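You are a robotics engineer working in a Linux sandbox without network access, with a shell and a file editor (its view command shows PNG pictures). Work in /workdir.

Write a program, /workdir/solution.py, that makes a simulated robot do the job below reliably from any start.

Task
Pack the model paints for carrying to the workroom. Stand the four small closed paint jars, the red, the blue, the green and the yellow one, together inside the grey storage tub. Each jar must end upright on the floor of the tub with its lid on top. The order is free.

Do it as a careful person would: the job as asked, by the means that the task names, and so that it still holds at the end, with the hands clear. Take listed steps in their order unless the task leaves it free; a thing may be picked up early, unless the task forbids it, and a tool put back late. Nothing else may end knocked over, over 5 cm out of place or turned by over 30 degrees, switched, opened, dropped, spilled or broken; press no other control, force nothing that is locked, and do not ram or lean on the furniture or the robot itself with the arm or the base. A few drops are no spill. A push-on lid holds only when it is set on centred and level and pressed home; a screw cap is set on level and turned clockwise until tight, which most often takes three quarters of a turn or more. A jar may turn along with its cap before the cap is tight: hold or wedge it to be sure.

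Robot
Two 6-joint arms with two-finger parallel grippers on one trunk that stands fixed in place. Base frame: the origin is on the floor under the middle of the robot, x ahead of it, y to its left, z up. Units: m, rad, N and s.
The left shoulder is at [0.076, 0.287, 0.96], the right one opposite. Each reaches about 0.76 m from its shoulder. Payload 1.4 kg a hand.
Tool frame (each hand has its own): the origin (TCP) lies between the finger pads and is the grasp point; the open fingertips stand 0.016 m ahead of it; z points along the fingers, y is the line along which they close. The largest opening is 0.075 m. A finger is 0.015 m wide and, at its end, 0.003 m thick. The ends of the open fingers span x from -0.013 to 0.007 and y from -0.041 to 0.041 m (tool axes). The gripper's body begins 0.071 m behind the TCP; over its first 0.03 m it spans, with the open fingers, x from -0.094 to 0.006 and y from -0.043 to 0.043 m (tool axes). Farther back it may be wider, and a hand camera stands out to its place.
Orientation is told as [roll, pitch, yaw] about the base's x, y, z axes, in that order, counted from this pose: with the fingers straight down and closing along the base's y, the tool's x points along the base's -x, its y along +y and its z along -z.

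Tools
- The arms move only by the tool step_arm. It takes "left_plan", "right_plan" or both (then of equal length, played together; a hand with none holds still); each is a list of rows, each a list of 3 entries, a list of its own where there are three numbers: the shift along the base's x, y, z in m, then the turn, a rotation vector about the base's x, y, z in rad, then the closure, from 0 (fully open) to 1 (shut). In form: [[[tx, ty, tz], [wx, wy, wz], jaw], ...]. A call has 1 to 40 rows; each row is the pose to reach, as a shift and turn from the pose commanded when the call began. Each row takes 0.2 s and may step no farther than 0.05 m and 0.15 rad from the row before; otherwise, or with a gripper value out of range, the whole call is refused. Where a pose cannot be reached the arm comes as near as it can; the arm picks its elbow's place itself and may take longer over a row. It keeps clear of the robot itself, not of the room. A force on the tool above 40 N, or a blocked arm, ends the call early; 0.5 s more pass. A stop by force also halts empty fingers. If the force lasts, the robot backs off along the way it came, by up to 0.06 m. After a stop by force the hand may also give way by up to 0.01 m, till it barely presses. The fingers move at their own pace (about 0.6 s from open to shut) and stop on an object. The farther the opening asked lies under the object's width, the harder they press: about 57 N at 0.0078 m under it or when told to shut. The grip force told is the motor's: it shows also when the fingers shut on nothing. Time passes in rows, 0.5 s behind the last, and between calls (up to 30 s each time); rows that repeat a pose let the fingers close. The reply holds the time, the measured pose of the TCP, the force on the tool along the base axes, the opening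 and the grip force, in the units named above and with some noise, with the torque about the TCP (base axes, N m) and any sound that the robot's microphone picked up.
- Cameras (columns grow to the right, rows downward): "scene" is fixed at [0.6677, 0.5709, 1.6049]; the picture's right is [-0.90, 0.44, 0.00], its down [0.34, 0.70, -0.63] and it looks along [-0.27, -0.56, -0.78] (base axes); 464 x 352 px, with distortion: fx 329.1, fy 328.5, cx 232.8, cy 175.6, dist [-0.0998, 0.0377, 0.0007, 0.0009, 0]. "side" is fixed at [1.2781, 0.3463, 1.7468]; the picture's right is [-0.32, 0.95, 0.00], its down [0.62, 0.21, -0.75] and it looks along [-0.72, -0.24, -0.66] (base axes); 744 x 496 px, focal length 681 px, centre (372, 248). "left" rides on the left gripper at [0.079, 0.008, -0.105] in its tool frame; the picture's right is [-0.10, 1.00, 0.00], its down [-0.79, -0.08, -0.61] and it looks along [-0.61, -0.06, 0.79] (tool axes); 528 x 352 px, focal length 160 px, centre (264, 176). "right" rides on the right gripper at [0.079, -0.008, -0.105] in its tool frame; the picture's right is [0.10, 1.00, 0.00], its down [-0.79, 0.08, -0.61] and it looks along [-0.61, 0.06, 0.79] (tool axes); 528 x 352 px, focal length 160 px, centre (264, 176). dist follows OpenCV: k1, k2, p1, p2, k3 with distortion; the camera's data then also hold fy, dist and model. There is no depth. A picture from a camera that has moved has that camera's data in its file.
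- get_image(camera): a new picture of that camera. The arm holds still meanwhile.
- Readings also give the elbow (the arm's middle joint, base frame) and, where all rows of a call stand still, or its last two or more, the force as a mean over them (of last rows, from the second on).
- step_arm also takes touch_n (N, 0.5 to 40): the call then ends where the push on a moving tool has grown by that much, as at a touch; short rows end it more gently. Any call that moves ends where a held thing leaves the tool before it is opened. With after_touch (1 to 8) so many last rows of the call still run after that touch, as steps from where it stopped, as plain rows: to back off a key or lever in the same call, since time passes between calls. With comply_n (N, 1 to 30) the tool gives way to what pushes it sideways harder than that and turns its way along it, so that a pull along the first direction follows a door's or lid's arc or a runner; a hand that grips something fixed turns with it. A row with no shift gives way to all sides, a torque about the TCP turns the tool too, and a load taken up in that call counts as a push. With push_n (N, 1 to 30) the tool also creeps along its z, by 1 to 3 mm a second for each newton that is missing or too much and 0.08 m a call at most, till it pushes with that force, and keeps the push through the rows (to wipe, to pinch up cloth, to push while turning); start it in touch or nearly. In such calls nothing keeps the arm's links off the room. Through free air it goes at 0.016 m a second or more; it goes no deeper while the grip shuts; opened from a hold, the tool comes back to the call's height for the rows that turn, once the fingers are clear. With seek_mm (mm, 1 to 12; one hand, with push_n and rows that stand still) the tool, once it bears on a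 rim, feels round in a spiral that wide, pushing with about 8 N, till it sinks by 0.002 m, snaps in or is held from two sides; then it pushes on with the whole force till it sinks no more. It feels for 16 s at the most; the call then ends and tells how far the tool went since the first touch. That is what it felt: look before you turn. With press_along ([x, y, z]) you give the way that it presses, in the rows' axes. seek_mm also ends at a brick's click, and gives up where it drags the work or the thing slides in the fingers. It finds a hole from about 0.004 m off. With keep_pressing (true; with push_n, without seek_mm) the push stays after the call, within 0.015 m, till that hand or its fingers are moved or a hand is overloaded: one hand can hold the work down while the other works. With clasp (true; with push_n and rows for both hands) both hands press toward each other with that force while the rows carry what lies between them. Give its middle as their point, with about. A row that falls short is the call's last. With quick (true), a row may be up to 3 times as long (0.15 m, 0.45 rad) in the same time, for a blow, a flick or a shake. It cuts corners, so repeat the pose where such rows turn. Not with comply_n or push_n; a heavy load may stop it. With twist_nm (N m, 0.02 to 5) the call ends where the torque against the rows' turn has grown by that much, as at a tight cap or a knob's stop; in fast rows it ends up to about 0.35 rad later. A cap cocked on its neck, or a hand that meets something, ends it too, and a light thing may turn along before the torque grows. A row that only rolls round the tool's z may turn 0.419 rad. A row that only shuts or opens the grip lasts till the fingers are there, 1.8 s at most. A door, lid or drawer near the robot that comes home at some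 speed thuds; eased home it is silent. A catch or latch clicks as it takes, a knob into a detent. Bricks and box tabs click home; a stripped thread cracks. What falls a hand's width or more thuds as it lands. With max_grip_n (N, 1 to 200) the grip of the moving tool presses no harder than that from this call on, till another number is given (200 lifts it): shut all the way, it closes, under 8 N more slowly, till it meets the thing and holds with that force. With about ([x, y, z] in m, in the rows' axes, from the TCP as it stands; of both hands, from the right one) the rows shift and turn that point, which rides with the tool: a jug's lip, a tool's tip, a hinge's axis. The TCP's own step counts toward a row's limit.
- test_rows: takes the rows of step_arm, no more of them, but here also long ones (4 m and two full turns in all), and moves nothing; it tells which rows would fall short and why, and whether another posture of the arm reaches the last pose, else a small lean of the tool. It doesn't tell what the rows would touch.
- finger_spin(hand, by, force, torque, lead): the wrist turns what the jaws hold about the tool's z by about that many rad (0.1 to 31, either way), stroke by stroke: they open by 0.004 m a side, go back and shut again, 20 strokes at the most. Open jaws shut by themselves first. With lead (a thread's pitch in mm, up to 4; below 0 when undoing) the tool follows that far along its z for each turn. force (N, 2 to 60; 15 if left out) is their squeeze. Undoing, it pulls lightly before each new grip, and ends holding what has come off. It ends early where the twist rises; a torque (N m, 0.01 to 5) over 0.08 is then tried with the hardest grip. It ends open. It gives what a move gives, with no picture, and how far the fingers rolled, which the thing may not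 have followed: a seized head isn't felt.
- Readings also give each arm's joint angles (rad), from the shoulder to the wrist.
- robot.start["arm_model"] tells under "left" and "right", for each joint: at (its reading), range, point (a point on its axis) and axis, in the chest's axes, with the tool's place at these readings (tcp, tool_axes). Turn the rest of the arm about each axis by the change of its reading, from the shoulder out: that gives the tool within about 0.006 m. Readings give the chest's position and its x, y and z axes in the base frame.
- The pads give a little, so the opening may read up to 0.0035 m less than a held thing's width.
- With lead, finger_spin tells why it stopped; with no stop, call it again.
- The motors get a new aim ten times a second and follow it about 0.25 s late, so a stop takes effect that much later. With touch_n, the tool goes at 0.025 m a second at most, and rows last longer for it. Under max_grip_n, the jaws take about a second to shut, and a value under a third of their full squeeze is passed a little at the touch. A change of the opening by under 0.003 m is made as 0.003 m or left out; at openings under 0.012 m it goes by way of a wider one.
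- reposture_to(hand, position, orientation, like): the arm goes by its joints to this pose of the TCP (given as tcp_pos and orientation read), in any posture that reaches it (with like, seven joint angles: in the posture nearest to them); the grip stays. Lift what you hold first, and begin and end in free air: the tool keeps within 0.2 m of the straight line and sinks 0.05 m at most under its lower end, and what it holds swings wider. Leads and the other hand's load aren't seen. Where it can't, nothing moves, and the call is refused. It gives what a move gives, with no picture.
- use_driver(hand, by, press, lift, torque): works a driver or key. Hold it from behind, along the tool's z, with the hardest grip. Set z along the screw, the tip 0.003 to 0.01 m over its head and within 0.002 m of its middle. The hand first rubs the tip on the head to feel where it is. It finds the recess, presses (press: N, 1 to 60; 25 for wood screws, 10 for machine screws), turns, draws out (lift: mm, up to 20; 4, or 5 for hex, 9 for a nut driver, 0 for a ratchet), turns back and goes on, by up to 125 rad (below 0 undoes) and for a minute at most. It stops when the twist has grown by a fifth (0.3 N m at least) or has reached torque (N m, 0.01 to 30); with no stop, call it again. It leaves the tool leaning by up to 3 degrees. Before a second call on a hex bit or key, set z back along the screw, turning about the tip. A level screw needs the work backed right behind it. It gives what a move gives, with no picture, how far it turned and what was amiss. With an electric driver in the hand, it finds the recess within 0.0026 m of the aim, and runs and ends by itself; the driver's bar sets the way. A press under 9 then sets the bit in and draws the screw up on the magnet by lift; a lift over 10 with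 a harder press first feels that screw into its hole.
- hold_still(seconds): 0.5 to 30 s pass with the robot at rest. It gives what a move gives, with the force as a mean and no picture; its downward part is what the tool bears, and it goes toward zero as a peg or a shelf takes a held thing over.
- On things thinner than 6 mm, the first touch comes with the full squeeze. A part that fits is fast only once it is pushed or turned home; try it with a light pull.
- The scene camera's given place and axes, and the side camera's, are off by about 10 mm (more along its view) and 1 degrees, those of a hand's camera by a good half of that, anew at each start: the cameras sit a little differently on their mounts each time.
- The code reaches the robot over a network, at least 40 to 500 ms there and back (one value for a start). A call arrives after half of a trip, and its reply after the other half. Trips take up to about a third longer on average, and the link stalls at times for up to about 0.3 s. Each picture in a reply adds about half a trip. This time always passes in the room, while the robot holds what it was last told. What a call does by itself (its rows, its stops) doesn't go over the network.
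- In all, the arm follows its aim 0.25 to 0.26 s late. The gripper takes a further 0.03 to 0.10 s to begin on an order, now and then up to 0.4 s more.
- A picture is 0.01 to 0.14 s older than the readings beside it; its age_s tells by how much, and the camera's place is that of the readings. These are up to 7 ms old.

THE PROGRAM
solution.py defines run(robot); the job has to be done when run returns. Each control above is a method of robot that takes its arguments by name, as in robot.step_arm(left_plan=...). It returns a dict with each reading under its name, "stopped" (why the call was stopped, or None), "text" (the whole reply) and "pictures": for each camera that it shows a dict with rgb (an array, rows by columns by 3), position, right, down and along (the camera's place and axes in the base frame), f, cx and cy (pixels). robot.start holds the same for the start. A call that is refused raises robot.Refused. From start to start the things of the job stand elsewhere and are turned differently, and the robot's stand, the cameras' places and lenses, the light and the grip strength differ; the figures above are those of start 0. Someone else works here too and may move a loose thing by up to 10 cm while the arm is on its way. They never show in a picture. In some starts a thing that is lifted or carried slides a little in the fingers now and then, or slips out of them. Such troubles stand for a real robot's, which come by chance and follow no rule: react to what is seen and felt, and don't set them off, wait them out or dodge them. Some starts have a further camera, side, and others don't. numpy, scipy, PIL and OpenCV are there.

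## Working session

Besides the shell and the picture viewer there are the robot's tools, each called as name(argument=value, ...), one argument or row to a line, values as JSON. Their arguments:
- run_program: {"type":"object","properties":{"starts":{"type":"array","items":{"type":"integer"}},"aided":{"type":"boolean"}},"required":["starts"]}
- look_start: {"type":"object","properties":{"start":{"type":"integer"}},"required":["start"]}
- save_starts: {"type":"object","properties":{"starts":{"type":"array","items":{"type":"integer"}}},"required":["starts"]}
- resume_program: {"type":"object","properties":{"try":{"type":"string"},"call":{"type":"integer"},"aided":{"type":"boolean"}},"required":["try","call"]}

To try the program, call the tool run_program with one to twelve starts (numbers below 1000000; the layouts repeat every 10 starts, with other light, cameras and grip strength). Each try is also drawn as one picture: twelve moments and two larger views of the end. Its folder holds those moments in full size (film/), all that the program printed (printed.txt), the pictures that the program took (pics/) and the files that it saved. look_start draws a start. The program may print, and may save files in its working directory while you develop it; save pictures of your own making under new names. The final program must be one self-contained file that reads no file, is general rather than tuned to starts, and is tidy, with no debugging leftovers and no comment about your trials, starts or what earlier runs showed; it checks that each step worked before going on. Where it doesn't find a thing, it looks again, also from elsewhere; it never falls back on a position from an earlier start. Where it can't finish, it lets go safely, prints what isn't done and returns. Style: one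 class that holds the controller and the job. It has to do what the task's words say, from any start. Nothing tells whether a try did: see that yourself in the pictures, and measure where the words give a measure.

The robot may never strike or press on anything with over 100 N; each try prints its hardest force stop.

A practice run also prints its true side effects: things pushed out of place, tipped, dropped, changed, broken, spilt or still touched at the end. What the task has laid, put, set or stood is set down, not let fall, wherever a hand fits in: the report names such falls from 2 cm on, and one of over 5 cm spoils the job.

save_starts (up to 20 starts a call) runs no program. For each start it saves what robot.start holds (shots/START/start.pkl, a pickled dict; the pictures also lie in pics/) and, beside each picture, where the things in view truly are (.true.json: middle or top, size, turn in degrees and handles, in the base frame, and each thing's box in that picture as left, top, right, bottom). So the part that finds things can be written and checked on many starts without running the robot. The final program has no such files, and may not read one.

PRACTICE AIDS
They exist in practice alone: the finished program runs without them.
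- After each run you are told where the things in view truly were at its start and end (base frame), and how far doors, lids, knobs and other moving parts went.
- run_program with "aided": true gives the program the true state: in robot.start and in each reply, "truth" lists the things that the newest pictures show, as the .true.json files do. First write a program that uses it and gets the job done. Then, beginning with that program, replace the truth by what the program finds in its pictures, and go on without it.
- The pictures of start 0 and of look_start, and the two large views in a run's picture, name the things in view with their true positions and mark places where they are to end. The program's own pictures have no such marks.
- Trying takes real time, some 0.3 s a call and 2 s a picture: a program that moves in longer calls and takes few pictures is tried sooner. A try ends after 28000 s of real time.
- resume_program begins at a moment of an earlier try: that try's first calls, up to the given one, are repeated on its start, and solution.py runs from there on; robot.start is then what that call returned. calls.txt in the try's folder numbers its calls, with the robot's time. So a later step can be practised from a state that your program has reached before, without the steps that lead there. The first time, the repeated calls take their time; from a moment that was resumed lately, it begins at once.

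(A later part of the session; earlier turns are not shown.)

```bash
cd /workdir && ls && wc -l src/*.py && cat src/00_head.py src/10_cam.py src/20_tub.py
```

```text
aided.py
dev.py
e1.py
e10.py
e11.py
e12.py
e13.py
e14.py
e15.py
e16.py
e17.py
e18.py
e19.py
e2.py
e20.py
e21.py
e22.py
e23.py
e24.py
e25.py
e3.py
e4.py
e5.py
e6.py
e7.py
e8.py
e9.py
lib.py
mont.py
pics
pics.py
runs
shots
solution.py
src
src_v1
start0
t1.py
t2.py
trace.py
view
z.py
   68 src/00_head.py
  118 src/10_cam.py
  128 src/20_tub.py
  179 src/25_jar.py
   86 src/30_kin.py
  226 src/40_plan.py
   91 src/50_move.py
  261 src/60_job.py
 1157 total
"""Stands the red, blue, green and yellow paint jars upright in the grey storage tub."""
from types import SimpleNamespace

import cv2
import numpy as np
from scipy.optimize import least_squares
from scipy.spatial.transform import Rotation, Slerp

# Sizes of the things of the job, in metres.
TUB_HALF = np.array([0.15, 0.11])
TUB_HEIGHT = 0.11
TUB_WALL = 0.003
TUB_FLOOR = 0.004
JAR_RADIUS = 0.0175
JAR_HEIGHT = 0.049
CAP_RADIUS = 0.0165
BODY_BAND = (0.004, 0.031)  # heights over the foot of a jar between which it has its full width
LABEL_BAND = (0.008, 0.023)  # heights of the white label over the foot of a jar
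COLOURS = {  # hues (degrees) and least saturation of each paint
    "red": (-25, 11, 0.28), "blue": (190, 250, 0.34), "green": (75, 170, 0.18), "yellow": (39, 75, 0.17)}
WORK_AREA = np.array([[0.22, -0.62], [0.8, 0.62]])  # corners of the part of the desk that is searched
DESK_RANGE = (0.68, 0.84)  # heights at which the desk's top is looked for

# How far a camera may truly be from where it is told to be: turn (rad), then shift (m).
HAND_DOUBT = np.repeat([0.04, 0.006], 3)
FIXED_DOUBT = np.repeat([0.015, 0.012], 3)

# The hands.
ARMS = ("left", "right")
UP = np.array([0.0, 0.0, 1.0])
FINGERS_DOWN = np.diag([-1.0, 1.0, -1.0])
PAD = np.array([-0.003, 0.0, 0.0])  # middle of the finger pads in the tool frame
FINGER_OUTLINE = np.array([  # corners of one open finger and of its rail, in the tool frame
    [4.2, 37.4, 16.5], [11.2, 37.7, -58.9], [-6.1, 37.4, 16.0], [-44.4, 37.5, -39.2],
    [6.6, 39.8, 14.2], [8.5, 43.4, -15.0], [10.6, 58.4, -57.2], [11.0, 58.4, -74.0],
    [-1.0, 42.7, -70.6], [-2.3, 42.8, -80.6], [-0.5, 30.2, -70.5]]) / 1000
FINGER_EDGES = ((0, 1), (2, 3), (4, 5), (5, 6), (8, 9), (8, 10))
FULL_GAP = 0.075
PICK_PLAY = 0.026  # by how much the fingers are wider than a jar when they come down on it
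RELEASE_PLAY = 0.019  # and when they leave it
GRIP_HEIGHT = 0.034  # of the pads over the foot of a jar
GRIP_FORCE = 35.0
CARRY_HEIGHT = 0.175  # of the pads over the desk
LOOKOUTS = (  # places of the left pads and (yaw, pitch) from which the desk is seen; mirrored for the right hand
    (0.35, 0.34, 1.04, 0.0, 0.35), (0.44, 0.40, 1.0, -0.3, 0.55), (0.36, 0.22, 1.02, 0.2, 0.5))
JOINT_MARGIN = 0.04
PITCHES = np.arange(-45, 56, 5)  # forward leans of the fingers that are considered, in degrees
MOST_ROUNDS = 24


class PaintPacker:
    """Finds the tub and the jars, plans the grips, drives the arms and checks the result."""


    def __init__(self, robot):
        self.robot = robot
        self.state = robot.start
        self.cameras = list(robot.start["pictures"])
        self.arms = [self.build_arm(name) for name in ARMS]
        self.random = np.random.default_rng(0)
        self.camera_errors = {}
        self.desk = None  # height of its top
        self.tub = None  # x, y and yaw
        self.jars = {}  # by colour: centre, axis (toward the lid) and whether it was seen so from close by
        self.homes = {}  # by colour: where the jar first stood on the desk
        self.detours_made = dict.fromkeys(COLOURS, 0)
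        self.setbacks = []  # points and angles that the hand could not get to
        self.load = None  # the jar that is held, and how
    # ------------------------------------------------------------------ pictures

    def read_pose(self, arm):
        """TCP and tool axes as the motors tell them."""
        turn = Rotation.from_euler("xyz", self.state[arm.name + "_orientation"])
        return np.array(self.state[arm.name + "_tcp_pos"]), turn.as_matrix() @ FINGERS_DOWN

    def true_pose(self, arm):
        """TCP and tool axes, corrected by what the hand's camera has shown."""
        tcp, axes = self.read_pose(arm)
        return tcp + arm.error[3:], Rotation.from_rotvec(arm.error[:3]).as_matrix() @ axes

    def look(self, camera):
        return self.make_view(camera, self.robot.get_image(camera=camera)["pictures"][camera])

    def make_view(self, camera, picture):
        """An undistorted picture with its gradients. `error` (turn about `pivot`, shift) corrects its pose."""
        rgb = np.ascontiguousarray(picture["rgb"], dtype=np.uint8)
        focal = np.array([picture["f"], picture.get("fy", picture["f"])])
        centre = np.array([picture["cx"], picture["cy"]]) - 0.5
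        if picture.get("dist") is not None:
            matrix = np.array([[focal[0], 0, centre[0]], [0, focal[1], centre[1]], [0, 0, 1]])
            rgb = cv2.undistort(rgb, matrix, np.array(picture["dist"], float))
        lab = cv2.cvtColor(rgb.astype(np.float32) / 255, cv2.COLOR_RGB2LAB)
        lab = cv2.GaussianBlur(lab, (0, 0), 0.9)
        view = SimpleNamespace(
            name=camera, rgb=rgb, focal=focal, centre=centre, arm=None, tints={},
            gradient=[cv2.Sobel(lab, -1, 1, 0) / 8, cv2.Sobel(lab, -1, 0, 1) / 8],
            axes=np.array([picture["right"], picture["down"], picture["along"]], float).T,
            position=np.array(picture["position"], float), hidden=np.zeros(rgb.shape[:2], np.float32))
        view.pivot, view.error = view.position, self.camera_errors.get(camera, np.zeros(6))
        for arm in self.arms:
            if arm.name == camera:
                view.arm, view.error, view.gap = arm, arm.error, self.state[camera + "_finger_gap"]
                view.pivot, view.tool = self.read_pose(arm)
                view.position = view.position + view.tool @ arm.mount
                self.mask_hand(view)
        return view

    @staticmethod
    def camera_poses(view, errors):
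        errors = np.atleast_2d(errors)
        turn = Rotation.from_rotvec(errors[:, :3]).as_matrix()
        return view.pivot + turn @ (view.position - view.pivot) + errors[:, 3:], turn @ view.axes

    def project(self, view, points, errors=None):
        """Pixels of points (m, 3) or of n sets of them, for one camera error or n of them: (n, m, 2)."""
        position, axes = self.camera_poses(view, view.error if errors is None else errors)
        seen = (points - position[:, None]) @ axes
        return seen[..., :2] / np.maximum(seen[..., 2:], 1e-3) * view.focal + view.centre

    def rays(self, view, pixels):
        """The camera's place and the unit directions through these pixels."""
        position, axes = self.camera_poses(view, view.error)
        flat = (np.asarray(pixels, float) - view.centre) / view.focal
        directions = flat @ axes[0, :, :2].T + axes[0, :, 2]
        return position[0], directions / np.linalg.norm(directions, axis=-1, keepdims=True)

    @staticmethod
    def sample(image, pixels, outside=0.0):
        return cv2.remap(image, np.clip(pixels, -9, 9999).astype(np.float32), None, cv2.INTER_LINEAR,
                         borderMode=cv2.BORDER_CONSTANT, borderValue=outside)

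    def edge_support(self, view, pixels, further):
        """From 0 to 1: how clearly an edge runs from each pixel toward its `further` one."""
        along = further - pixels
        along = (along / (np.linalg.norm(along, axis=-1, keepdims=True) + 1e-9)).astype(np.float32)
        du, dv = (self.sample(gradient, pixels) for gradient in view.gradient)
        across, lengthwise = du * along[..., 1:] - dv * along[..., :1], du * along[..., :1] + dv * along[..., 1:]
        across, lengthwise = (np.sqrt(np.einsum("...k,...k", part, part)) for part in (across, lengthwise))
        return np.maximum(across - 2 * lengthwise, 0) / (across + 1.5)

    def maximise(self, score, seeds, spread, rounds=16, count=300):
        """Random search that narrows in on the best of the seeds; gives the best parameters and score."""
        values = score(seeds)
        for step in range(rounds):
            best = np.argsort(-values)[:20]
            parent, one, other = seeds[self.random.choice(best, (3, count))]
            jitter = self.random.normal(size=parent.shape) * self.random.uniform(0, 1, (count, 1))
            fresh = parent + 0.5 * (one - other) + jitter * np.asarray(spread) * 0.8 ** step
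            seeds, values = np.vstack([seeds[best], fresh]), np.r_[values[best], score(fresh)]
        return seeds[values.argmax()], values.max()

    @staticmethod
    def along_segments(starts, ends, count):
        """Evenly spaced points on each segment, and for each a point a little further along."""
        shares = ((np.arange(count) + 0.5) / count)[:, None]
        return [(starts[:, None] + (shares + extra) * (ends - starts)[:, None]).reshape(-1, 3) for extra in (0, 0.01)]

    def mask_hand(self, view):
        """Marks the pixels that the hand itself covers in its camera's picture."""
        finger = FINGER_OUTLINE[:8] - [0, (FULL_GAP - view.gap) / 2, 0]
        body = self.combinations([0.012, -0.09], [-0.045, 0.045], [-0.062, -0.1])
        motor = self.combinations([-0.015, -0.07], [-0.03, 0.03], [-0.1, -0.16])
        for part in (finger, finger * [1, -1, 1], body, motor):
            pixels = self.project(view, view.pivot + part @ view.tool.T, np.zeros(6))[0]
            cv2.fillConvexPoly(view.hidden, cv2.convexHull(pixels.round().astype(np.int32)), 1.0)
        view.hidden = cv2.dilate(view.hidden, np.ones((3, 3), np.uint8))

    def calibrate_mount(self, arm, views):
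        """Finds where the camera truly sits on the hand, from the outline of the open fingers."""
        starts, ends = (np.vstack([FINGER_OUTLINE[list(index)] * [1, side, 1] for side in (1, -1)])
                        for index in zip(*FINGER_EDGES))
        outline = self.along_segments(starts, ends, 10)

        def score(shifts):
            total = -0.003 * ((shifts / 0.006) ** 2).sum(axis=1)
            for view in views:
                errors = np.c_[np.zeros_like(shifts), shifts @ view.tool.T]
                pixels = (self.project(view, view.pivot + points @ view.tool.T, errors) for points in outline)
                total += self.edge_support(view, *pixels).mean(axis=1) / len(views)
            return total

        shift, quality = self.maximise(score, self.random.normal(size=(5000, 3)) * 0.006, 0.002)
        if quality > 0.3:
            arm.mount = arm.mount + shift
        return quality

    # ------------------------------------------------------------------ seeing the tub

    @staticmethod
    def greyness(view):
        """+1 on grey, -1 on the warm wood of the desk, 0 where the hand is in the way."""
        if "grey" not in view.tints:
            red, _, blue = cv2.split(cv2.GaussianBlur(view.rgb.astype(np.float32), (0, 0), 0.8))
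            warmth = (red - blue) / (red + blue + 10)
            view.tints["grey"] = np.clip((0.17 - warmth) / 0.13, -1, 1) * (1 - view.hidden)
        return view.tints["grey"]

    def tub_evidence(self, view, poses, errors):
        """How well tub poses (x, y, yaw, desk height) with these camera errors fit the picture.

        Gives the summed evidence along the tub's edges and the number of edge points in view.
        """
        count = max(len(poses), len(errors))
        poses = np.broadcast_to(poses, (count, 4))
        turn = Rotation.from_euler("z", poses[:, 2:3]).as_matrix()
        origin = poses[:, None, [0, 1, 3]]
        eye = ((self.camera_poses(view, errors)[0][:, None] - origin) @ turn)[:, 0]
        normals = np.array([[1, 0, 0], [0, 1, 0], [-1, 0, 0], [0, -1, 0]])
        facing = eye @ normals.T > np.tile(TUB_HALF, 2)
        after = np.roll(facing, -1, axis=1)
        starts = np.array([[1, -1, 0], [1, 1, 0], [-1, 1, 0], [-1, -1, 0]]) * np.r_[TUB_HALF, 0]
        ends = np.roll(starts, -1, axis=0)
        posts = ends - np.sign(ends) * 0.0015

        def pixels_of(points):
            return self.project(view, origin + points @ turn.transpose(0, 2, 1), errors)

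        grey = self.greyness(view)
        foot, middle, rim = np.outer([0.002, TUB_HEIGHT / 2, TUB_HEIGHT - 0.001], UP)
        total, in_view = np.zeros(count), np.zeros(count)
        for first, last, number, shown, outline in (
                (starts + rim, ends + rim, 14, np.ones_like(facing), ~facing),
                (starts + foot, ends + foot, 10, facing, facing),
                (posts + foot, posts + rim, 6, facing ^ after, facing ^ after)):
            points, further = self.along_segments(first, last, number)
            shown, outline = np.repeat(shown, number, axis=1), np.repeat(outline, number, axis=1)
            inset = TUB_WALL * np.repeat(normals, number, axis=0) * ~outline[..., None]
            pixels, further = pixels_of(points - inset), pixels_of(further - inset)
            inward = (further - pixels)[..., ::-1] * [1, -1]
            inward *= np.sign((inward * (pixels_of(points + 0.02 * (middle - points)) - pixels)).sum(-1))[..., None]
            inward /= np.linalg.norm(inward, axis=-1, keepdims=True) + 1e-9
            within, beyond = (sum(self.sample(grey, pixels + side * reach * inward) for reach in (2, 5, 11)) / 3
                              for side in (1, -1))
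            colour = np.where(outline, (within - beyond) / 2, np.minimum(beyond, 0)) + np.minimum(within, 0)
            weight = shown * (1 - self.sample(view.hidden, pixels, 1.0))
            total += (weight * (self.edge_support(view, pixels, further) - 0.15 + 0.6 * colour)).sum(axis=1)
            in_view += weight.sum(axis=1)
        opening = self.combinations(np.linspace(-0.12, 0.12, 5), np.linspace(-0.08, 0.08, 4), [TUB_HEIGHT])
        return total + 0.6 * np.minimum(self.sample(grey, pixels_of(opening)), 0).sum(axis=1), in_view

    def align(self, view, pose, doubt):
        """The camera error under which the tub, at this pose, fits best; its score and its quality per point."""
        def score(errors):
            return self.tub_evidence(view, pose[None], errors)[0] - 0.5 * (((errors - view.error) / doubt) ** 2).sum(1)

        seeds = view.error + self.random.normal(size=(1500, 6)) * doubt * self.random.uniform(0, 1.3, (1500, 1))
        error, value = self.maximise(score, seeds, 0.4 * doubt)
        evidence, in_view = self.tub_evidence(view, pose[None], error[None])
        return error, value, evidence[0] / max(in_view[0], 25)

    def search_tub(self, view, low, high):
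        """The tub pose within these bounds that fits one picture best, with the camera error, and its quality."""
        poses = self.random.uniform(low, high, (12000, 4))
        values = np.concatenate([self.tub_evidence(view, part, view.error[None])[0] for part in np.split(poses, 6)])
        doubt = HAND_DOUBT if view.arm else FIXED_DOUBT

        def score(both):
            stray = np.maximum(np.maximum(low - both[:, :4], both[:, :4] - high), 0)[:, [0, 1, 3]].sum(axis=1)
            return (self.tub_evidence(view, both[:, :4], both[:, 4:])[0] - 2000 * stray
                    - 0.5 * (((both[:, 4:] - view.error) / doubt) ** 2).sum(axis=1))

        fits = []
        for _ in range(3):
            best = poses[values.argmax()]
            alike = (np.hypot(*(poses - best)[:, :2].T) < 0.1) & (np.abs(np.sin(poses[:, 2] - best[2])) < 0.5)
            seeds = poses[np.argsort(-np.where(alike, values, -np.inf))[:20]]
            spread = np.r_[0.015, 0.015, 0.12, 0.05 * (high[3] - low[3]), 0.5 * doubt]
            fits.append(self.maximise(score, np.c_[seeds, np.tile(view.error, (20, 1))], spread, rounds=22))
            values[alike] = -np.inf
        both = max(fits, key=lambda fit: fit[1])[0]
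        evidence, in_view = self.tub_evidence(view, both[None, :4], both[None, 4:])
        return SimpleNamespace(view=view, pose=both[:4], error=both[4:], doubt=doubt,
                               quality=evidence[0] / max(in_view[0], 45))

    def error_for(self, fit, pose):
        """The camera error that explains the same picture if the tub stands at another pose."""
        turn = Rotation.from_euler("z", self.wrap(2 * (pose[2] - fit.pose[2])) / 2)
        pivot = turn.apply(fit.view.pivot + fit.error[3:] - fit.pose[[0, 1, 3]]) + pose[[0, 1, 3]]
        return np.r_[(turn * Rotation.from_rotvec(fit.error[:3])).as_rotvec(), pivot - fit.view.pivot]

    def adopt_error(self, view, error):
        view.error = error
        if view.arm:
            view.arm.error = error
        else:
            self.camera_errors[view.name] = error

    def find_tub(self, views):
        """Sets the tub's pose and the desk's height from the pictures that agree on them."""
        heights = DESK_RANGE if self.desk is None else (self.desk - 0.01, self.desk + 0.01)
        low, high = np.array([0.25, -0.35, 0, heights[0]]), np.array([0.8, 0.35, np.pi, heights[1]])
        fits = [fit for fit in (self.search_tub(view, low, high) for view in views) if fit.quality > 0.35]
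        groups = [[fit for fit in fits if np.linalg.norm(self.error_for(fit, lead.pose) / fit.doubt) < 8]
                  for lead in fits]
        group = max(groups, key=lambda members: sum(fit.quality for fit in members), default=[])
        if sum(fit.quality for fit in group) < 0.9:
            return False
        pose = least_squares(lambda pose: np.concatenate([self.error_for(fit, pose) / fit.doubt for fit in group]),
                             group[0].pose, x_scale=0.01, loss="soft_l1", f_scale=2).x
        self.tub, self.desk = pose[:3], pose[3]
        for fit in group:
            self.adopt_error(fit.view, self.error_for(fit, pose))
        for view in views:
            self.anchor(view, 0.7)
        return True

    def anchor(self, view, looseness=1.0):
        """Corrects the pose of a picture, and of the hand that took it, by the tub. Tells how well that fits."""
        doubt = looseness * (HAND_DOUBT if view.arm else FIXED_DOUBT)
        error, _, quality = self.align(view, np.r_[self.tub, self.desk], doubt)
        if quality > 0.35:
            self.adopt_error(view, error)
        return quality
```

```bash
cd /workdir && cat src/25_jar.py src/30_kin.py
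```

```text
    # ------------------------------------------------------------------ seeing the jars

    @staticmethod
    def tint(view, colour):
        """From -1 to +1: how much each pixel looks like one of the paints or like the "white" of a label."""
        if colour not in view.tints:
            smooth = cv2.GaussianBlur(view.rgb.astype(np.float32) / 255, (0, 0), 0.6)
            hue, saturation, value = cv2.split(cv2.cvtColor(smooth, cv2.COLOR_RGB2HSV))
            hue, saturation = (hue + 60) % 360 - 60, saturation * value / (value + 0.01)
            lit = np.minimum(value / 0.2, 1)
            for name, (low, high, least) in COLOURS.items():
                if name == "yellow":  # it lies close to the hue of wood, and sunlight bleaches it
                    low = np.interp(saturation, [0.07, 0.15, 0.5, 0.85], low + np.array([13, 2, 0, -8]))
                    least = np.interp(value, [0.55, 0.85], [least, 0.06])
                strength = np.interp(saturation / least, [0.4, 1.0, 1.25], [-1, 0, 1])
                within = np.clip(np.minimum(hue - low, high - hue) / 4, -1, 1)
                view.tints[name] = (lit * np.minimum(within, strength)).astype(np.float32)
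            view.tints["white"] = np.clip((0.22 - saturation) / 0.1, -1, 1)
        return view.tints[colour]

    def wall_depth(self, origin, rays):
        """How far each ray goes before it meets a wall of the tub."""
        start = self.to_tub(origin)
        heading = self.to_tub(origin + rays) - start + 1e-9
        crossings = np.sort([(side * TUB_HALF - start) / heading for side in (-1, 1)], axis=0)
        depths = np.stack([crossings[0].max(axis=-1), crossings[1].min(axis=-1)])
        met = (depths[0] < depths[1]) & (depths > 0) & (origin[2] + depths * rays[:, 2] < self.desk + TUB_HEIGHT + 0.003)
        return np.where(met, depths, np.inf).min(axis=0)

    @staticmethod
    def render_jar(origin, rays, centres, axes, blur):
        """For many jar poses, from 0 to 1: which rays meet the jar's paint, and which its label."""
        offset = (origin - centres + axes * JAR_HEIGHT / 2).astype(np.float32)
        rays, axes = rays.astype(np.float32), axes.astype(np.float32)
        level, climb = (offset * axes).sum(axis=1, keepdims=True), axes @ rays.T
        steep = np.clip(climb ** 2, 1e-5, 1 - 1e-5)
        depth = (level * climb - offset @ rays.T) / (1 - steep)
        nearest = level + depth * climb
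        aside = np.maximum((offset ** 2).sum(axis=1, keepdims=True) - level ** 2 - (1 - steep) * depth ** 2, 1e-9)

        def soft(distance):
            return np.clip(0.5 + distance / np.float32(blur), 0, 1)

        def cylinder(low, high, radius):
            beyond = (np.clip(nearest, low, high) - nearest) ** 2 * (1 - steep) / steep
            radial = np.sqrt(aside + beyond)
            return soft((radius - radial) * radial / np.sqrt(aside + beyond / steep))

        whole = np.maximum(cylinder(*BODY_BAND, JAR_RADIUS), cylinder(BODY_BAND[1], JAR_HEIGHT, CAP_RADIUS))
        entry = nearest - climb * np.sqrt(np.maximum(JAR_RADIUS ** 2 - aside, 0) / (1 - steep))
        label = whole * soft(np.minimum(entry - LABEL_BAND[0], LABEL_BAND[1] - entry) * np.sqrt(1 - steep))
        return whole - label, label

    def cut_patch(self, view, colour, centre):
        """Samples the picture round a place where a jar may be."""
        origin = self.camera_poses(view, view.error)[0][0]
        distance = np.linalg.norm(centre - origin)
        across = np.linalg.svd((centre - origin)[None])[2][1:]
        steps = np.linspace(-0.042, 0.042, 49)
        flat = self.combinations(steps, steps)
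        pixels = self.project(view, centre + flat[np.hypot(*flat.T) < steps[-1]] @ across)
        rays = self.rays(view, pixels[0])[1]
        covered = [self.sample(view.hidden, pixels, 1.0)[0], self.wall_depth(origin, rays) < distance]
        covered += [self.sample(self.tint(view, other), pixels)[0] for other in COLOURS if other != colour]
        paint = self.sample(self.tint(view, colour), pixels)[0]
        shown = np.where(paint > 0, 1, 1 - np.max(covered, axis=0)).astype(np.float32)
        white = self.sample(self.tint(view, "white"), pixels)[0]
        white = np.minimum(white, np.interp(shown @ (white > 0) / (shown.sum() + 1), [0.17, 0.3], [1, 0]))
        pale = self.sample(view.rgb, pixels)[0].min(axis=1)
        glare = (paint < 0) & (pale > 1.3 * np.median(pale) + 20)
        edges = np.sqrt(sum((self.sample(gradient, pixels)[0] ** 2).sum(axis=1) for gradient in view.gradient))
        return SimpleNamespace(
            origin=origin, rays=rays, shown=shown, white=shown * white, edges=shown * (edges / (edges + 8) - 0.25),
            paint=shown * np.where(glare, 0.4 * paint, paint), blur=max(0.003, 2 * distance / view.focal[0]))

    def fit_jar(self, view, colour, centre, axes, doubt, sway=0.0):
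        """The pose near `centre` and near one of the `axes` in which a jar fits the picture best.

        `doubt` (m, along x, y and z) and `sway` (rad) tell how far it may be from them.
        """
        patch, axes = self.cut_patch(view, colour, centre), np.atleast_2d(axes)

        def render(poses):
            directions = poses[:, 3:] / np.linalg.norm(poses[:, 3:], axis=1, keepdims=True)
            return self.render_jar(patch.origin, patch.rays, poses[:, :3], directions, patch.blur) + (directions,)

        def score(poses):
            paint, label, directions = render(poses)
            whole = paint + label
            outline = np.maximum(paint * (1 - paint), whole * (1 - whole))
            stray = (((poses[:, :3] - centre) / doubt) ** 2).sum(axis=1) / 2
            stray += (1 - (directions @ axes.T).max(axis=1)) / (sway + 0.001) ** 2
            return paint @ patch.paint + 0.5 * label @ patch.white + 4 * outline @ patch.edges - 2 * stray

        spread = np.r_[np.minimum(doubt, 0.006) * np.ones(3), [sway] * 3]
        seeds = np.c_[np.tile(centre, (240, 1)), np.resize(axes, (240, 3))] + self.random.normal(size=(240, 6)) * spread
        pose, value = self.maximise(score, seeds, spread / 2, rounds=12, count=80)
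        paint, label, axis = (part[0] for part in render(pose[None]))
        found = patch.paint > 0
        return SimpleNamespace(
            colour=colour, centre=pose[:3], axis=axis, value=value, shown=paint @ patch.shown / (paint.sum() + 1),
            match=paint @ found / (found.sum() - paint @ np.minimum(patch.paint, 0) + 20),
            label=label @ patch.white / (label @ patch.shown + 20))

    def paint_patches(self, view, colour):
        """Directions from the camera to the patches of one paint that could be a jar on the desk."""
        _, _, stats, middles = cv2.connectedComponentsWithStats((self.tint(view, colour) > 0).astype(np.uint8))
        origin, rays = self.rays(view, middles[1:])
        depth = (self.desk + 0.035 - origin[2]) / np.minimum(rays[:, 2], -0.05)
        slant = rays @ self.camera_poses(view, view.error)[1][0, :, 2]
        area = stats[1:, cv2.CC_STAT_AREA] * (depth / view.focal[0]) ** 2 * slant ** 3 / (2 * JAR_RADIUS) ** 2
        places = (origin + depth[:, None] * rays)[:, :2]
        likely = ((places > WORK_AREA[0]) & (places < WORK_AREA[1])).all(axis=1) & (area > 0.1) & (area < 2.5)
        return origin, rays[likely][np.argsort(-area[likely])[:6]]

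    def sight_jar(self, view, colour, origin, ray):
        """The jar, standing, lying or on its lid, that best explains the paint seen along a ray."""
        def fit_at(ray, height, axes, sway=0.0):
            place = origin + ray * (self.desk + height - origin[2]) / ray[2]
            centre = np.r_[place[:2], self.ground(place) + self.rest_height(axes[0])]
            return self.fit_jar(view, colour, centre, axes, doubt, sway)

        doubt = np.array([0.015, 0.015, 0.002])
        fit = fit_at(ray, 0.037, [UP])
        if fit.match < 0.8:
            patch = self.cut_patch(view, colour, fit.centre)
            ray = ray + (patch.paint > 0) @ patch.rays
            headings = np.radians(np.arange(0, 360, 12))
            lying = fit_at(ray, JAR_RADIUS, np.c_[np.cos(headings), np.sin(headings), 0 * headings], 0.08)
            fallen = [self.fit_jar(view, colour, lying.centre, way * self.at_rest(lying.axis), doubt, 0.08)
                      for way in (1, -1)]
            fallen = max(fallen + [fit_at(ray, 0.035, [-UP])], key=lambda other: other.value)
            if fallen.value > fit.value + 90 and fallen.match > fit.match:
                fit = fallen
        distance = np.linalg.norm(fit.centre - origin)
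        fit.merit = (fit.match - 0.4 + 0.15 * fit.label) * fit.shown
        fit.sharpness = view.focal[0] / distance ** 2
        fit.clear = distance < 0.36 and fit.shown > 0.75 and fit.match > 0.65
        return fit

    def locate(self, colour, views):
        """Updates where a jar is from these pictures. Tells whether they show it."""
        sightings = []
        for view in views:
            origin, rays = self.paint_patches(view, colour)
            sightings += [fit for fit in (self.sight_jar(view, colour, origin, ray) for ray in rays) if fit.merit > 0.05]
        known = self.jars.get(colour)

        def alike(lead):
            return [fit for fit in sightings if np.linalg.norm(fit.centre - lead.centre) < 0.025]

        def moved(fit):
            return np.linalg.norm(fit.centre - known.centre) if known else np.inf

        def belief(lead):
            return np.linalg.norm([fit.merit for fit in alike(lead)], 4) + np.interp(moved(lead), [0.02, 0.04], [0.15, 0])

        best = max(sightings, key=belief, default=None)
        if best is None or belief(best) < 0.27:
            return False
        fit = max(alike(best), key=lambda other: other.merit ** 2 * other.sharpness)
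        unchanged = moved(fit) < 0.02 and fit.axis @ known.axis > 0.8
        self.note_jar(colour, fit.centre, fit.axis, fit.clear or (unchanged and known.checked))
        return True

    @staticmethod
    def at_rest(axis):
        """The nearest direction of its axis in which a jar can rest."""
        axis = axis * (UP if abs(axis[2]) > 0.7 else 1 - UP)
        return axis / np.linalg.norm(axis)

    @staticmethod
    def rest_height(axis):
        return JAR_HEIGHT / 2 if abs(axis[2]) > 0.7 else JAR_RADIUS

    def note_jar(self, colour, place, axis, checked):
        centre = np.r_[place[:2], self.ground(place) + self.rest_height(axis)]
        self.jars[colour] = SimpleNamespace(colour=colour, centre=centre, axis=self.at_rest(axis), checked=checked)
    # ------------------------------------------------------------------ kinematics

    @staticmethod
    def attitude(yaw, pitch=0.0, roll=0.0):
        """Tool axes for a heading, a forward lean of the fingers and a sideways lean."""
        angles = np.stack(np.broadcast_arrays(yaw, roll, -np.asarray(pitch)), axis=-1)
        return Rotation.from_euler("ZXY", angles).as_matrix() @ FINGERS_DOWN

    @staticmethod
    def angles_of(axes):
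        yaw, roll, pitch = Rotation.from_matrix(axes @ FINGERS_DOWN).as_euler("ZXY")
        return np.array([yaw, -pitch, roll])

    @staticmethod
    def wrap(angle):
        return (angle + np.pi) % (2 * np.pi) - np.pi

    def build_arm(self, name):
        """Link lengths and joint limits of one arm, from the robot's own model."""
        model = self.state["arm_model"][name]
        chest = np.array(self.state["chest position"])
        point = np.array(model["point"]) + chest
        tcp, axes = np.array(model["tcp"]) + chest, np.array(model["tool_axes"]).T
        wrist = point[6] + axes[:, 2] * ((point[5] - point[6]) @ axes[:, 2])
        arm = SimpleNamespace(
            name=name, side=np.sign(point[0, 1]), base=point[0, :2],
            shoulder=(np.linalg.norm((point[1] - point[0])[:2]), point[1, 2]),
            upper=np.linalg.norm(point[3] - point[1]), fore=np.linalg.norm(point[4] - point[3]),
            neck=np.linalg.norm(wrist - point[4]), wrist=(wrist - tcp) @ axes,
            gap=FULL_GAP, sag=np.zeros(3), mount=np.zeros(3), error=np.zeros(6))
        used = [1, 3, 4, 5, 6]
        limits = np.array(model["range"])[used]
        offset = self.solve_arm(arm, tcp[None], axes[None])[0] - np.array(model["at"])[used]
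        arm.limits = limits + offset[:, None]
        arm.limits[3:] = limits[3:] - limits[3:].mean(axis=1, keepdims=True)
        arm.limits[1, 0] = 0.25  # never stretch the elbow straight
        return arm

    @staticmethod
    def solve_arm(arm, points, axes):
        """Shoulder, elbow and wrist angles for many tool poses. Out of reach, the elbow's is negative."""
        wrist = points + axes @ arm.wrist
        flat = wrist[:, :2] - arm.base
        radius = np.linalg.norm(flat, axis=1)
        out = np.c_[flat / radius[:, None], np.zeros(len(flat))]
        fingers = axes[:, :, 2]
        pitch = np.arctan2((fingers * out).sum(1), -fingers[:, 2])
        swing = np.arcsin(np.clip(fingers[:, 1] * out[:, 0] - fingers[:, 0] * out[:, 1], -1, 1))
        back = -out * np.cos(pitch)[:, None] - UP * np.sin(pitch)[:, None]
        roll = np.arctan2((axes[:, :, 1] * back).sum(1), (axes[:, :, 0] * back).sum(1))
        ahead = radius - arm.neck * np.sin(pitch) - arm.shoulder[0]
        above = wrist[:, 2] + arm.neck * np.cos(pitch) - arm.shoulder[1]
        cosine = (ahead ** 2 + above ** 2 - arm.upper ** 2 - arm.fore ** 2) / (2 * arm.upper * arm.fore)
        elbow = np.arccos(np.clip(cosine, -1, 1)) - np.maximum(cosine - 1, 0)
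        shoulder = np.arctan2(ahead, above) - np.arctan2(
            arm.fore * np.sin(elbow), arm.upper + arm.fore * np.cos(elbow))
        return np.c_[shoulder, elbow, np.pi - pitch - shoulder - elbow, swing, roll]

    @staticmethod
    def as_read(arm, points, axes):
        """What the motors must tell for the tool to be truly at these poses."""
        return points - arm.error[3:], Rotation.from_rotvec(-arm.error[:3]).as_matrix() @ axes

    def joint_room(self, arm, points, axes):
        """How far the joint nearest to its end is from it, for many tool poses."""
        angles = self.solve_arm(arm, *self.as_read(arm, points, axes))
        return np.minimum(angles - arm.limits[:, 0], arm.limits[:, 1] - angles).min(axis=1)

    @staticmethod
    def bearing(arm, points):
        return np.arctan2(points[..., 1] - arm.base[1], points[..., 0] - arm.base[0])

    def eased(self, arm, points, axes, margin=JOINT_MARGIN):
        """Leans each pose outward just as far as the arm needs to reach it; tells which it reaches."""
        bearing = self.bearing(arm, points)
        hinge = np.c_[np.sin(bearing), -np.cos(bearing), np.zeros(len(points))]
        notch = Rotation.from_rotvec(0.02 * hinge).as_matrix()
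        result, short = axes.copy(), np.arange(len(points))
        for _ in range(55):
            short = short[self.joint_room(arm, points[short], result[short]) < margin]
            if not len(short):
                break
            result[short] = notch[short] @ result[short]
        result[short] = axes[short]
        return result, ~np.isin(np.arange(len(points)), short)
```

```bash
cd /workdir && cat src/40_plan.py src/50_move.py
```

```text
    # ------------------------------------------------------------------ planning

    @staticmethod
    def hand_shape(arm, gap):
        """Balls (centres in the tool frame, radii) that cover the fingers, the body and the camera."""
        half = gap / 2
        mirrored = [
            ((0.004, half + 0.001, 0.014), (0.007, half + 0.004, -0.015), 3, 0.002),
            ((0.007, half + 0.004, -0.015), (0.009, half + 0.019, -0.058), 4, 0.002),
            ((-0.010, half + 0.001, 0.014), (-0.080, half + 0.003, -0.055), 6, 0.002),
            ((0.009, half + 0.018, -0.064), (-0.085, half + 0.018, -0.060), 6, 0.004),
            ((-0.088, half + 0.018, -0.062), (-0.088, 0.010, -0.062), 3, 0.006),
            ((0.004, 0.041, -0.073), (-0.092, 0.041, -0.073), 3, 0.002)]
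        single = [
            ((-0.010, 0.0, -0.112), (0.079, 0.008 * arm.side, -0.112), 7, 0.006),
            ((0.086, 0.008 * arm.side, -0.114), (0.086, 0.008 * arm.side, -0.114), 1, 0.018),
            ((-0.044, 0.0, -0.110), (-0.044, 0.0, -0.190), 4, 0.034)]
        runs = [(np.linspace(a, b, n) * [1, s, 1], r) for a, b, n, r in mirrored for s in (1, -1)]
        runs += [(np.linspace(a, b, n), r) for a, b, n, r in single]
        centres = np.vstack([points for points, _ in runs])
        radii = np.concatenate([np.full(len(points), r) for points, r in runs])
        return centres, radii + 0.04 * np.linalg.norm(centres, axis=1)

    def to_tub(self, points):
        """Level coordinates along and across the tub."""
        x, y, yaw = self.tub
        return (points[..., :2] - [x, y]) @ np.array([[np.cos(yaw), -np.sin(yaw)], [np.sin(yaw), np.cos(yaw)]])

    @staticmethod
    def box_distance(first, second):
        return np.hypot(np.maximum(first, 0), np.maximum(second, 0)) + np.minimum(np.maximum(first, second), 0)

    def outside_tub(self, points):
        """Level distance from the tub's outer wall; negative within it."""
        beyond = np.abs(self.to_tub(points)) - TUB_HALF
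        return self.box_distance(beyond[..., 0], beyond[..., 1])

    def ground(self, points):
        return self.desk + TUB_FLOOR * (self.outside_tub(points) < 0)

    def clearance(self, arm, grips, axes, gap, others):
        """Least distance of the hand from the tub's walls, the ground and other jars, for many poses."""
        if len(grips) > 1000:
            return np.concatenate([self.clearance(arm, grips[first:first + 1000], axes[first:first + 1000], gap, others)
                                   for first in range(0, len(grips), 1000)])
        centres, radii = self.hand_shape(arm, gap)
        balls = grips[:, None] + (centres - PAD) @ axes.transpose(0, 2, 1)
        level = self.outside_tub(balls)
        level = np.where((self.outside_tub(grips) < 0)[:, None], -level - TUB_WALL, level)
        room = self.box_distance(level, balls[..., 2] - self.desk - TUB_HEIGHT)
        over_ground = balls[..., 2] - self.ground(grips)[:, None]
        room = np.minimum(room, np.where(centres[:, 2] > -0.03, np.inf, over_ground))
        for jar in others:
            offset = balls - jar.centre
            along = offset @ jar.axis
            across = np.sqrt(np.maximum(np.einsum("...k,...k", offset, offset) - along ** 2, 0))
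            room = np.minimum(room, self.box_distance(across - JAR_RADIUS, np.abs(along) - JAR_HEIGHT / 2))
        return (room - radii).min(axis=1)

    @staticmethod
    def cheapest(cost, group, count=1):
        """Indices of the `count` cheapest entries in each group."""
        order = np.lexsort((cost, group))
        rank = np.arange(len(order)) - np.searchsorted(group[order], group[order])
        return order[rank < count]

    @staticmethod
    def combinations(*values):
        return np.stack(np.meshgrid(*values, indexing="ij"), axis=-1).reshape(-1, len(values))

    def options(self, arm, grips, angles, gap, others, cost):
        """Those of many grip points and (yaw, pitch, roll) that the hand can come straight down to, with costs."""
        axes = self.attitude(*angles.T)
        joint_room = self.joint_room(arm, grips - axes @ PAD, axes)
        cost = cost + 4 * np.exp(-np.maximum(joint_room, 0) / 0.06) + 3 * angles[:, 1] ** 2 + 10 * angles[:, 2] ** 2
        cost += 0.15 * (angles[:, 0] - self.bearing(arm, grips)) ** 2
        for point, tried in self.setbacks:
            cost += 5 * np.exp(-(((grips - point) / 0.04) ** 2 + ((angles - tried) / 0.4) ** 2).sum(axis=1))
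        live = np.flatnonzero(joint_room > JOINT_MARGIN)
        room = np.full(len(grips), np.inf)
        for rise in (0.0, 0.02, 0.045, 0.07, 0.1):
            if not len(live):
                break
            points = grips[live] + rise * UP
            leaning, reached = self.eased(arm, points - axes[live] @ PAD, axes[live])
            room[live] = np.minimum(room[live], self.clearance(arm, points, leaning, gap, others))
            live = live[reached & (room[live] > -0.002)]
            live = live[self.cheapest(cost[live] + 10 * np.exp(-room[live] / 0.008), angles[live, 1], 500)]
        return SimpleNamespace(grips=grips[live], angles=angles[live], axes=axes[live],
                               cost=cost[live] + 10 * np.exp(-room[live] / 0.008))

    @staticmethod
    def as_held(axis, width):
        """A jar's axis in the tool frame once the pads have squared it up, from its sides or from its ends."""
        axis = axis * ([0, 1, 0] if width == JAR_HEIGHT else [1, 0, 1])
        return axis / (np.linalg.norm(axis, axis=-1, keepdims=True) + 1e-9)

    @staticmethod
    def grip_point(jar, width, roll):
        """Where the pads meet a jar; on a lying one, high enough for the fingertips to clear the ground."""
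        if jar.axis[2]:
            return jar.centre + np.outer(np.full_like(roll, GRIP_HEIGHT - JAR_HEIGHT / 2), UP)
        return jar.centre + 0.006 * jar.axis * (width < JAR_HEIGHT) + np.outer(0.003 + 0.03 * np.abs(roll), UP)

    def pick_options(self, arm, jar, width):
        """Ways to grip a jar, each with the axis that the jar then has in the hand."""
        angles = np.radians(self.combinations(np.arange(-110, 111, 5), PITCHES, [-10, -5, 0, 5, 10]))
        angles[:, 0] += self.bearing(arm, jar.centre)
        axis = jar.axis @ self.attitude(*angles.T)
        skew = ((axis - self.as_held(axis, width)) ** 2).sum(axis=1)
        angles, skew = angles[skew < 0.15], skew[skew < 0.15]
        picks = self.options(arm, self.grip_point(jar, width, angles[:, 2]), angles, width + PICK_PLAY,
                             self.others([jar]), 25 * skew)
        picks.held = self.as_held(jar.axis @ picks.axes, width)
        return picks

    def others(self, jars):
        return [other for other in self.jars.values() if other.colour not in [jar.colour for jar in jars]]

    @staticmethod
    def crowding(spots, neighbours):
        """Cost of standing a jar at each spot for its nearness to these neighbours."""
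        distance = np.linalg.norm(spots[:, None, :2] - np.reshape(neighbours, (-1, 3))[:, :2], axis=-1)
        return np.exp((0.062 - distance) / 0.011).sum(axis=1)

    def tub_spots(self):
        x, y, yaw = self.tub
        local = self.combinations(np.linspace(-0.105, 0.105, 13), np.linspace(-0.066, 0.066, 9), [0.0])
        return Rotation.from_euler("z", yaw).apply(local) + [x, y, self.desk + TUB_FLOOR]

    def desk_spots(self):
        """Spots that are known to be on the desk and free: among the places where jars have stood."""
        places = np.array(list(self.homes.values()))
        toward = np.vstack([places, self.tub[:2]]) - places[:, None]
        toward *= np.minimum(0.05 / (np.linalg.norm(toward, axis=-1, keepdims=True) + 1e-9), 0.5)
        spots = (places[:, None] + toward).reshape(-1, 2)
        return np.c_[spots, np.full(len(spots), self.desk)]

    def place_options(self, arm, spots, pitches, width, upright, others, reserved=()):
        """Ways to stand a jar, or to lay it, at one of the spots."""
        table = self.combinations(np.arange(len(spots)), np.arange(-105, 106, 15), pitches, [-6, 0, 6])
        index, angles = table[:, 0].astype(int), np.radians(table[:, 1:])
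        angles[:, 0] += self.bearing(arm, spots)[index]
        grips = spots[index] + (GRIP_HEIGHT if upright else JAR_RADIUS + 0.004) * UP
        crowding = self.crowding(spots, [jar.centre for jar in others] + list(reserved))
        return self.options(arm, grips, angles, width + RELEASE_PLAY, others, crowding[index])

    def resting_costs(self, arm, ways, held, upright):
        """Cost of each way to set down (rows) for each axis that the jar may have in the hand (columns).

        A jar is laid with its lid toward the arm if possible, since it is then easy to stand up.
        """
        axes = (ways.axes @ held.T).transpose(0, 2, 1)
        tilt = np.abs(np.arccos(np.clip(axes[..., 2], -1, 1)) - (0 if upright else np.pi / 2))
        cost = ways.cost[:, None] + np.where(tilt < 0.28, 35 * tilt ** 2, np.inf)
        if upright:
            return cost
        bearing = self.bearing(arm, ways.grips)[:, None]
        return cost + 3 * np.exp(2 * (axes[..., 0] * np.cos(bearing) + axes[..., 1] * np.sin(bearing)))

    def pair_up(self, arm, jar, width, ways, upright):
        """For each spot, the best plan to pick a jar up and set it down there in one of these ways."""
        picks = self.pick_options(arm, jar, width)
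        if not len(picks.cost) or not len(ways.cost):
            return []
        best = self.cheapest(picks.cost, (picks.held * 12).round() @ [1, 100, 10000])
        costs = self.resting_costs(arm, ways, picks.held[best], upright) + picks.cost[best]
        pick, cost = best[costs.argmin(axis=1)], costs.min(axis=1)
        return [SimpleNamespace(jar=jar, arm=arm, width=width, upright=upright, cost=cost[way], reserved=[],
                                angles=picks.angles[pick[way]], pick_cost=picks.cost[pick[way]],
                                spot=ways.grips[way], spot_angles=ways.angles[way])
                for way in self.cheapest(cost, ways.grips @ [1, 1000, 0]) if np.isfinite(cost[way])]

    def arms_for(self, jar):
        return [arm for arm in self.arms if jar.centre[1] * arm.side > -0.15]

    def share_out(self, waiting):
        """Gives each waiting jar an arm, a way to grip it and a spot, so that all fit into the tub."""
        spots, width = self.tub_spots(), 2 * JAR_RADIUS
        costs, plans, ways = np.full((len(waiting), len(spots)), 100.0), {}, {}
        for row, jar in enumerate(waiting):
            for arm in self.arms_for(jar):
                if arm.name not in ways:
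                    ways[arm.name] = self.place_options(arm, spots, PITCHES, width, True, self.others(waiting))
                for plan in self.pair_up(arm, jar, width, ways[arm.name], True):
                    key = row, np.linalg.norm(spots - plan.spot, axis=1).argmin()
                    if plan.cost < costs[key]:
                        costs[key], plans[key] = plan.cost, plan
        near = np.stack([self.crowding(spots, spot) for spot in spots])
        chosen, total = np.zeros((1, 0), int), np.zeros(1)
        for row in range(len(waiting)):
            grown = total[:, None] + costs[row] + sum(near[column] for column in chosen.T)
            old, new = np.unravel_index(np.argsort(grown, axis=None)[:4000], grown.shape)
            chosen, total = np.c_[chosen[old], new], grown[old, new]
        plans = [plans[key] for key in enumerate(chosen[0]) if key in plans]
        for plan in plans:
            plan.reserved = [other.spot for other in plans if other is not plan]
        return plans

    def detours(self, jar):
        """Plans that put a jar down on the desk, from where it can be gripped better."""
        plans = []
        for width, upright in ((2 * JAR_RADIUS, True), (2 * JAR_RADIUS, False), (JAR_HEIGHT, False)):
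            if (jar.axis[2] > 0 and not upright) or (jar.axis[2] and width == JAR_HEIGHT):
                continue
            for arm in self.arms_for(jar):
                ways = self.place_options(arm, self.desk_spots(), PITCHES, width, upright, self.others([jar]))
                stretch = np.maximum(np.linalg.norm(ways.grips[:, :2] - arm.base, axis=1) - 0.4, 0)
                ways.cost += 30 * stretch + np.exp((0.1 - self.outside_tub(ways.grips)) / 0.03)
                ways.cost += (5 if upright else 10) * (1 + self.detours_made[jar.colour])
                plans += self.pair_up(arm, jar, width, ways, upright)
        return plans

    def next_plan(self, waiting):
        """The jar to move next, and how. Fallen jars come first, then those that are easiest to get at."""
        def rank(plan):
            way = np.linalg.norm(self.pads(plan.arm)[0][:2] - self.tub[:2])
            return plan.pick_cost + 3 * way + 8 * (plan.jar.axis[2] > 0) + 8 * self.detours_made[plan.jar.colour]

        direct, plans = self.share_out(waiting), []
        for jar in waiting:
            choice = [plan for plan in direct if plan.jar is jar]
            if self.homes and self.detours_made[jar.colour] < 4 and (not choice or choice[0].cost > 8):
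                choice += self.detours(jar)
            plans += sorted(choice, key=lambda plan: plan.cost)[:1]
        return min(plans, key=rank, default=None)

    # ------------------------------------------------------------------ moving

    def pads(self, arm):
        """The true place of the middle of the finger pads, and the tool's true axes."""
        tcp, axes = self.true_pose(arm)
        return tcp + axes @ PAD, axes

    def holding(self, arm):
        return arm.gap == 0 and self.state[arm.name + "_finger_gap"] > JAR_RADIUS

    def fell_short(self):
        return "out of reach" in self.state["text"]

    def send(self, arm, rows):
        """Plays rows of shift and turn, with the fingers going to `arm.gap`. False if they ended early."""
        closure = float(np.clip(1 - arm.gap / FULL_GAP, 0, 1))
        plan = [[row[:3], row[3:], closure] for row in np.asarray(rows, float).tolist()]
        aim = self.read_pose(arm)[0] + arm.sag + plan[-1][0]
        self.state = self.robot.step_arm(**{arm.name + "_plan": plan}, max_grip_n=GRIP_FORCE)
        if self.state["stopped"]:
            arm.sag = np.zeros(3)
        elif not self.fell_short():
            arm.sag = np.clip(aim - self.read_pose(arm)[0], -0.02, 0.02)
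            return True
        return False

    def set_gap(self, arm, gap):
        arm.gap = gap
        return self.send(arm, np.zeros((2, 6)))

    def follow(self, arm, points, axes, step):
        """Takes the TCP from where it is through true poses, in rows of at most `step`."""
        tcp, tool = self.read_pose(arm)
        points, axes = self.as_read(arm, points, axes)
        points, turns = np.vstack([tcp, points]), Rotation.from_matrix(np.vstack([tool[None], axes]))
        effort = np.maximum(np.linalg.norm(np.diff(points, axis=0), axis=1) / step,
                            (turns[1:] * turns[:-1].inv()).magnitude() / 0.12)
        effort = np.r_[0, np.cumsum(effort + 1e-6)]
        marks = np.linspace(0, effort[-1], int(np.ceil(effort[-1])) + 1)
        points = np.column_stack([np.interp(marks, effort, column) for column in points.T])
        turns = Slerp(effort, turns)(marks)
        for first in range(0, len(marks) - 1, 24):
            part = slice(first + 1, first + 25)
            if not self.send(arm, np.c_[points[part] - points[first], (turns[part] * turns[first].inv()).as_rotvec()]):
                return False
        return True

    def move(self, arm, point, angles, step=0.03, within=0.008):
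        """Takes the pads straight to a point and (yaw, pitch, roll). False if something was in the way.

        The soft joints come to rest short of their aim, so what is left is commanded again.
        """
        shares = np.linspace(0, 1, 41)[1:, None]
        margin, pushed, miss = JOINT_MARGIN, 0.0, np.inf
        for _ in range(6):
            start, tool = self.pads(arm)
            points = start + shares * (point - start)
            axes = self.attitude(*(angles + (1 - shares) * (self.angles_of(tool) - angles)).T)
            axes = self.eased(arm, points - axes @ PAD + arm.sag, axes, margin)[0]
            played = self.follow(arm, points - axes @ PAD, axes, step)
            if self.state["stopped"]:
                return False
            miss = np.linalg.norm(self.pads(arm)[0] - point)
            if played:
                pushed += miss
            else:
                margin += 0.05
            if miss < within or pushed > 0.05:
                break
        return miss < within + 0.005

    def rise(self, arm, angles=None, height=CARRY_HEIGHT):
        """Goes straight up until the hand and its load are clear of the tub."""
        point, tool = self.pads(arm)
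        if point[2] > self.desk + height - 0.008:
            return True
        return self.move(arm, np.r_[point[:2], self.desk + height], self.angles_of(tool) if angles is None else angles,
                         step=0.018)

    def park(self, arm, lookout=LOOKOUTS[0]):
        """Takes an empty hand out of the way, to where its camera overlooks the desk."""
        x, y, z, yaw, pitch = lookout
        point, angles = np.array([x, y * arm.side, z]), np.array([yaw * arm.side, pitch, 0.0])
        if np.linalg.norm(self.pads(arm)[0] - point) < 0.04:
            return
        if self.desk is not None and self.pads(arm)[0][2] < self.desk + CARRY_HEIGHT + 0.04:
            self.rise(arm)
            self.move(arm, np.r_[point[:2], self.desk + CARRY_HEIGHT + 0.02], angles, within=0.03)
        arm.gap = FULL_GAP
        self.move(arm, point, angles, within=0.025)
```

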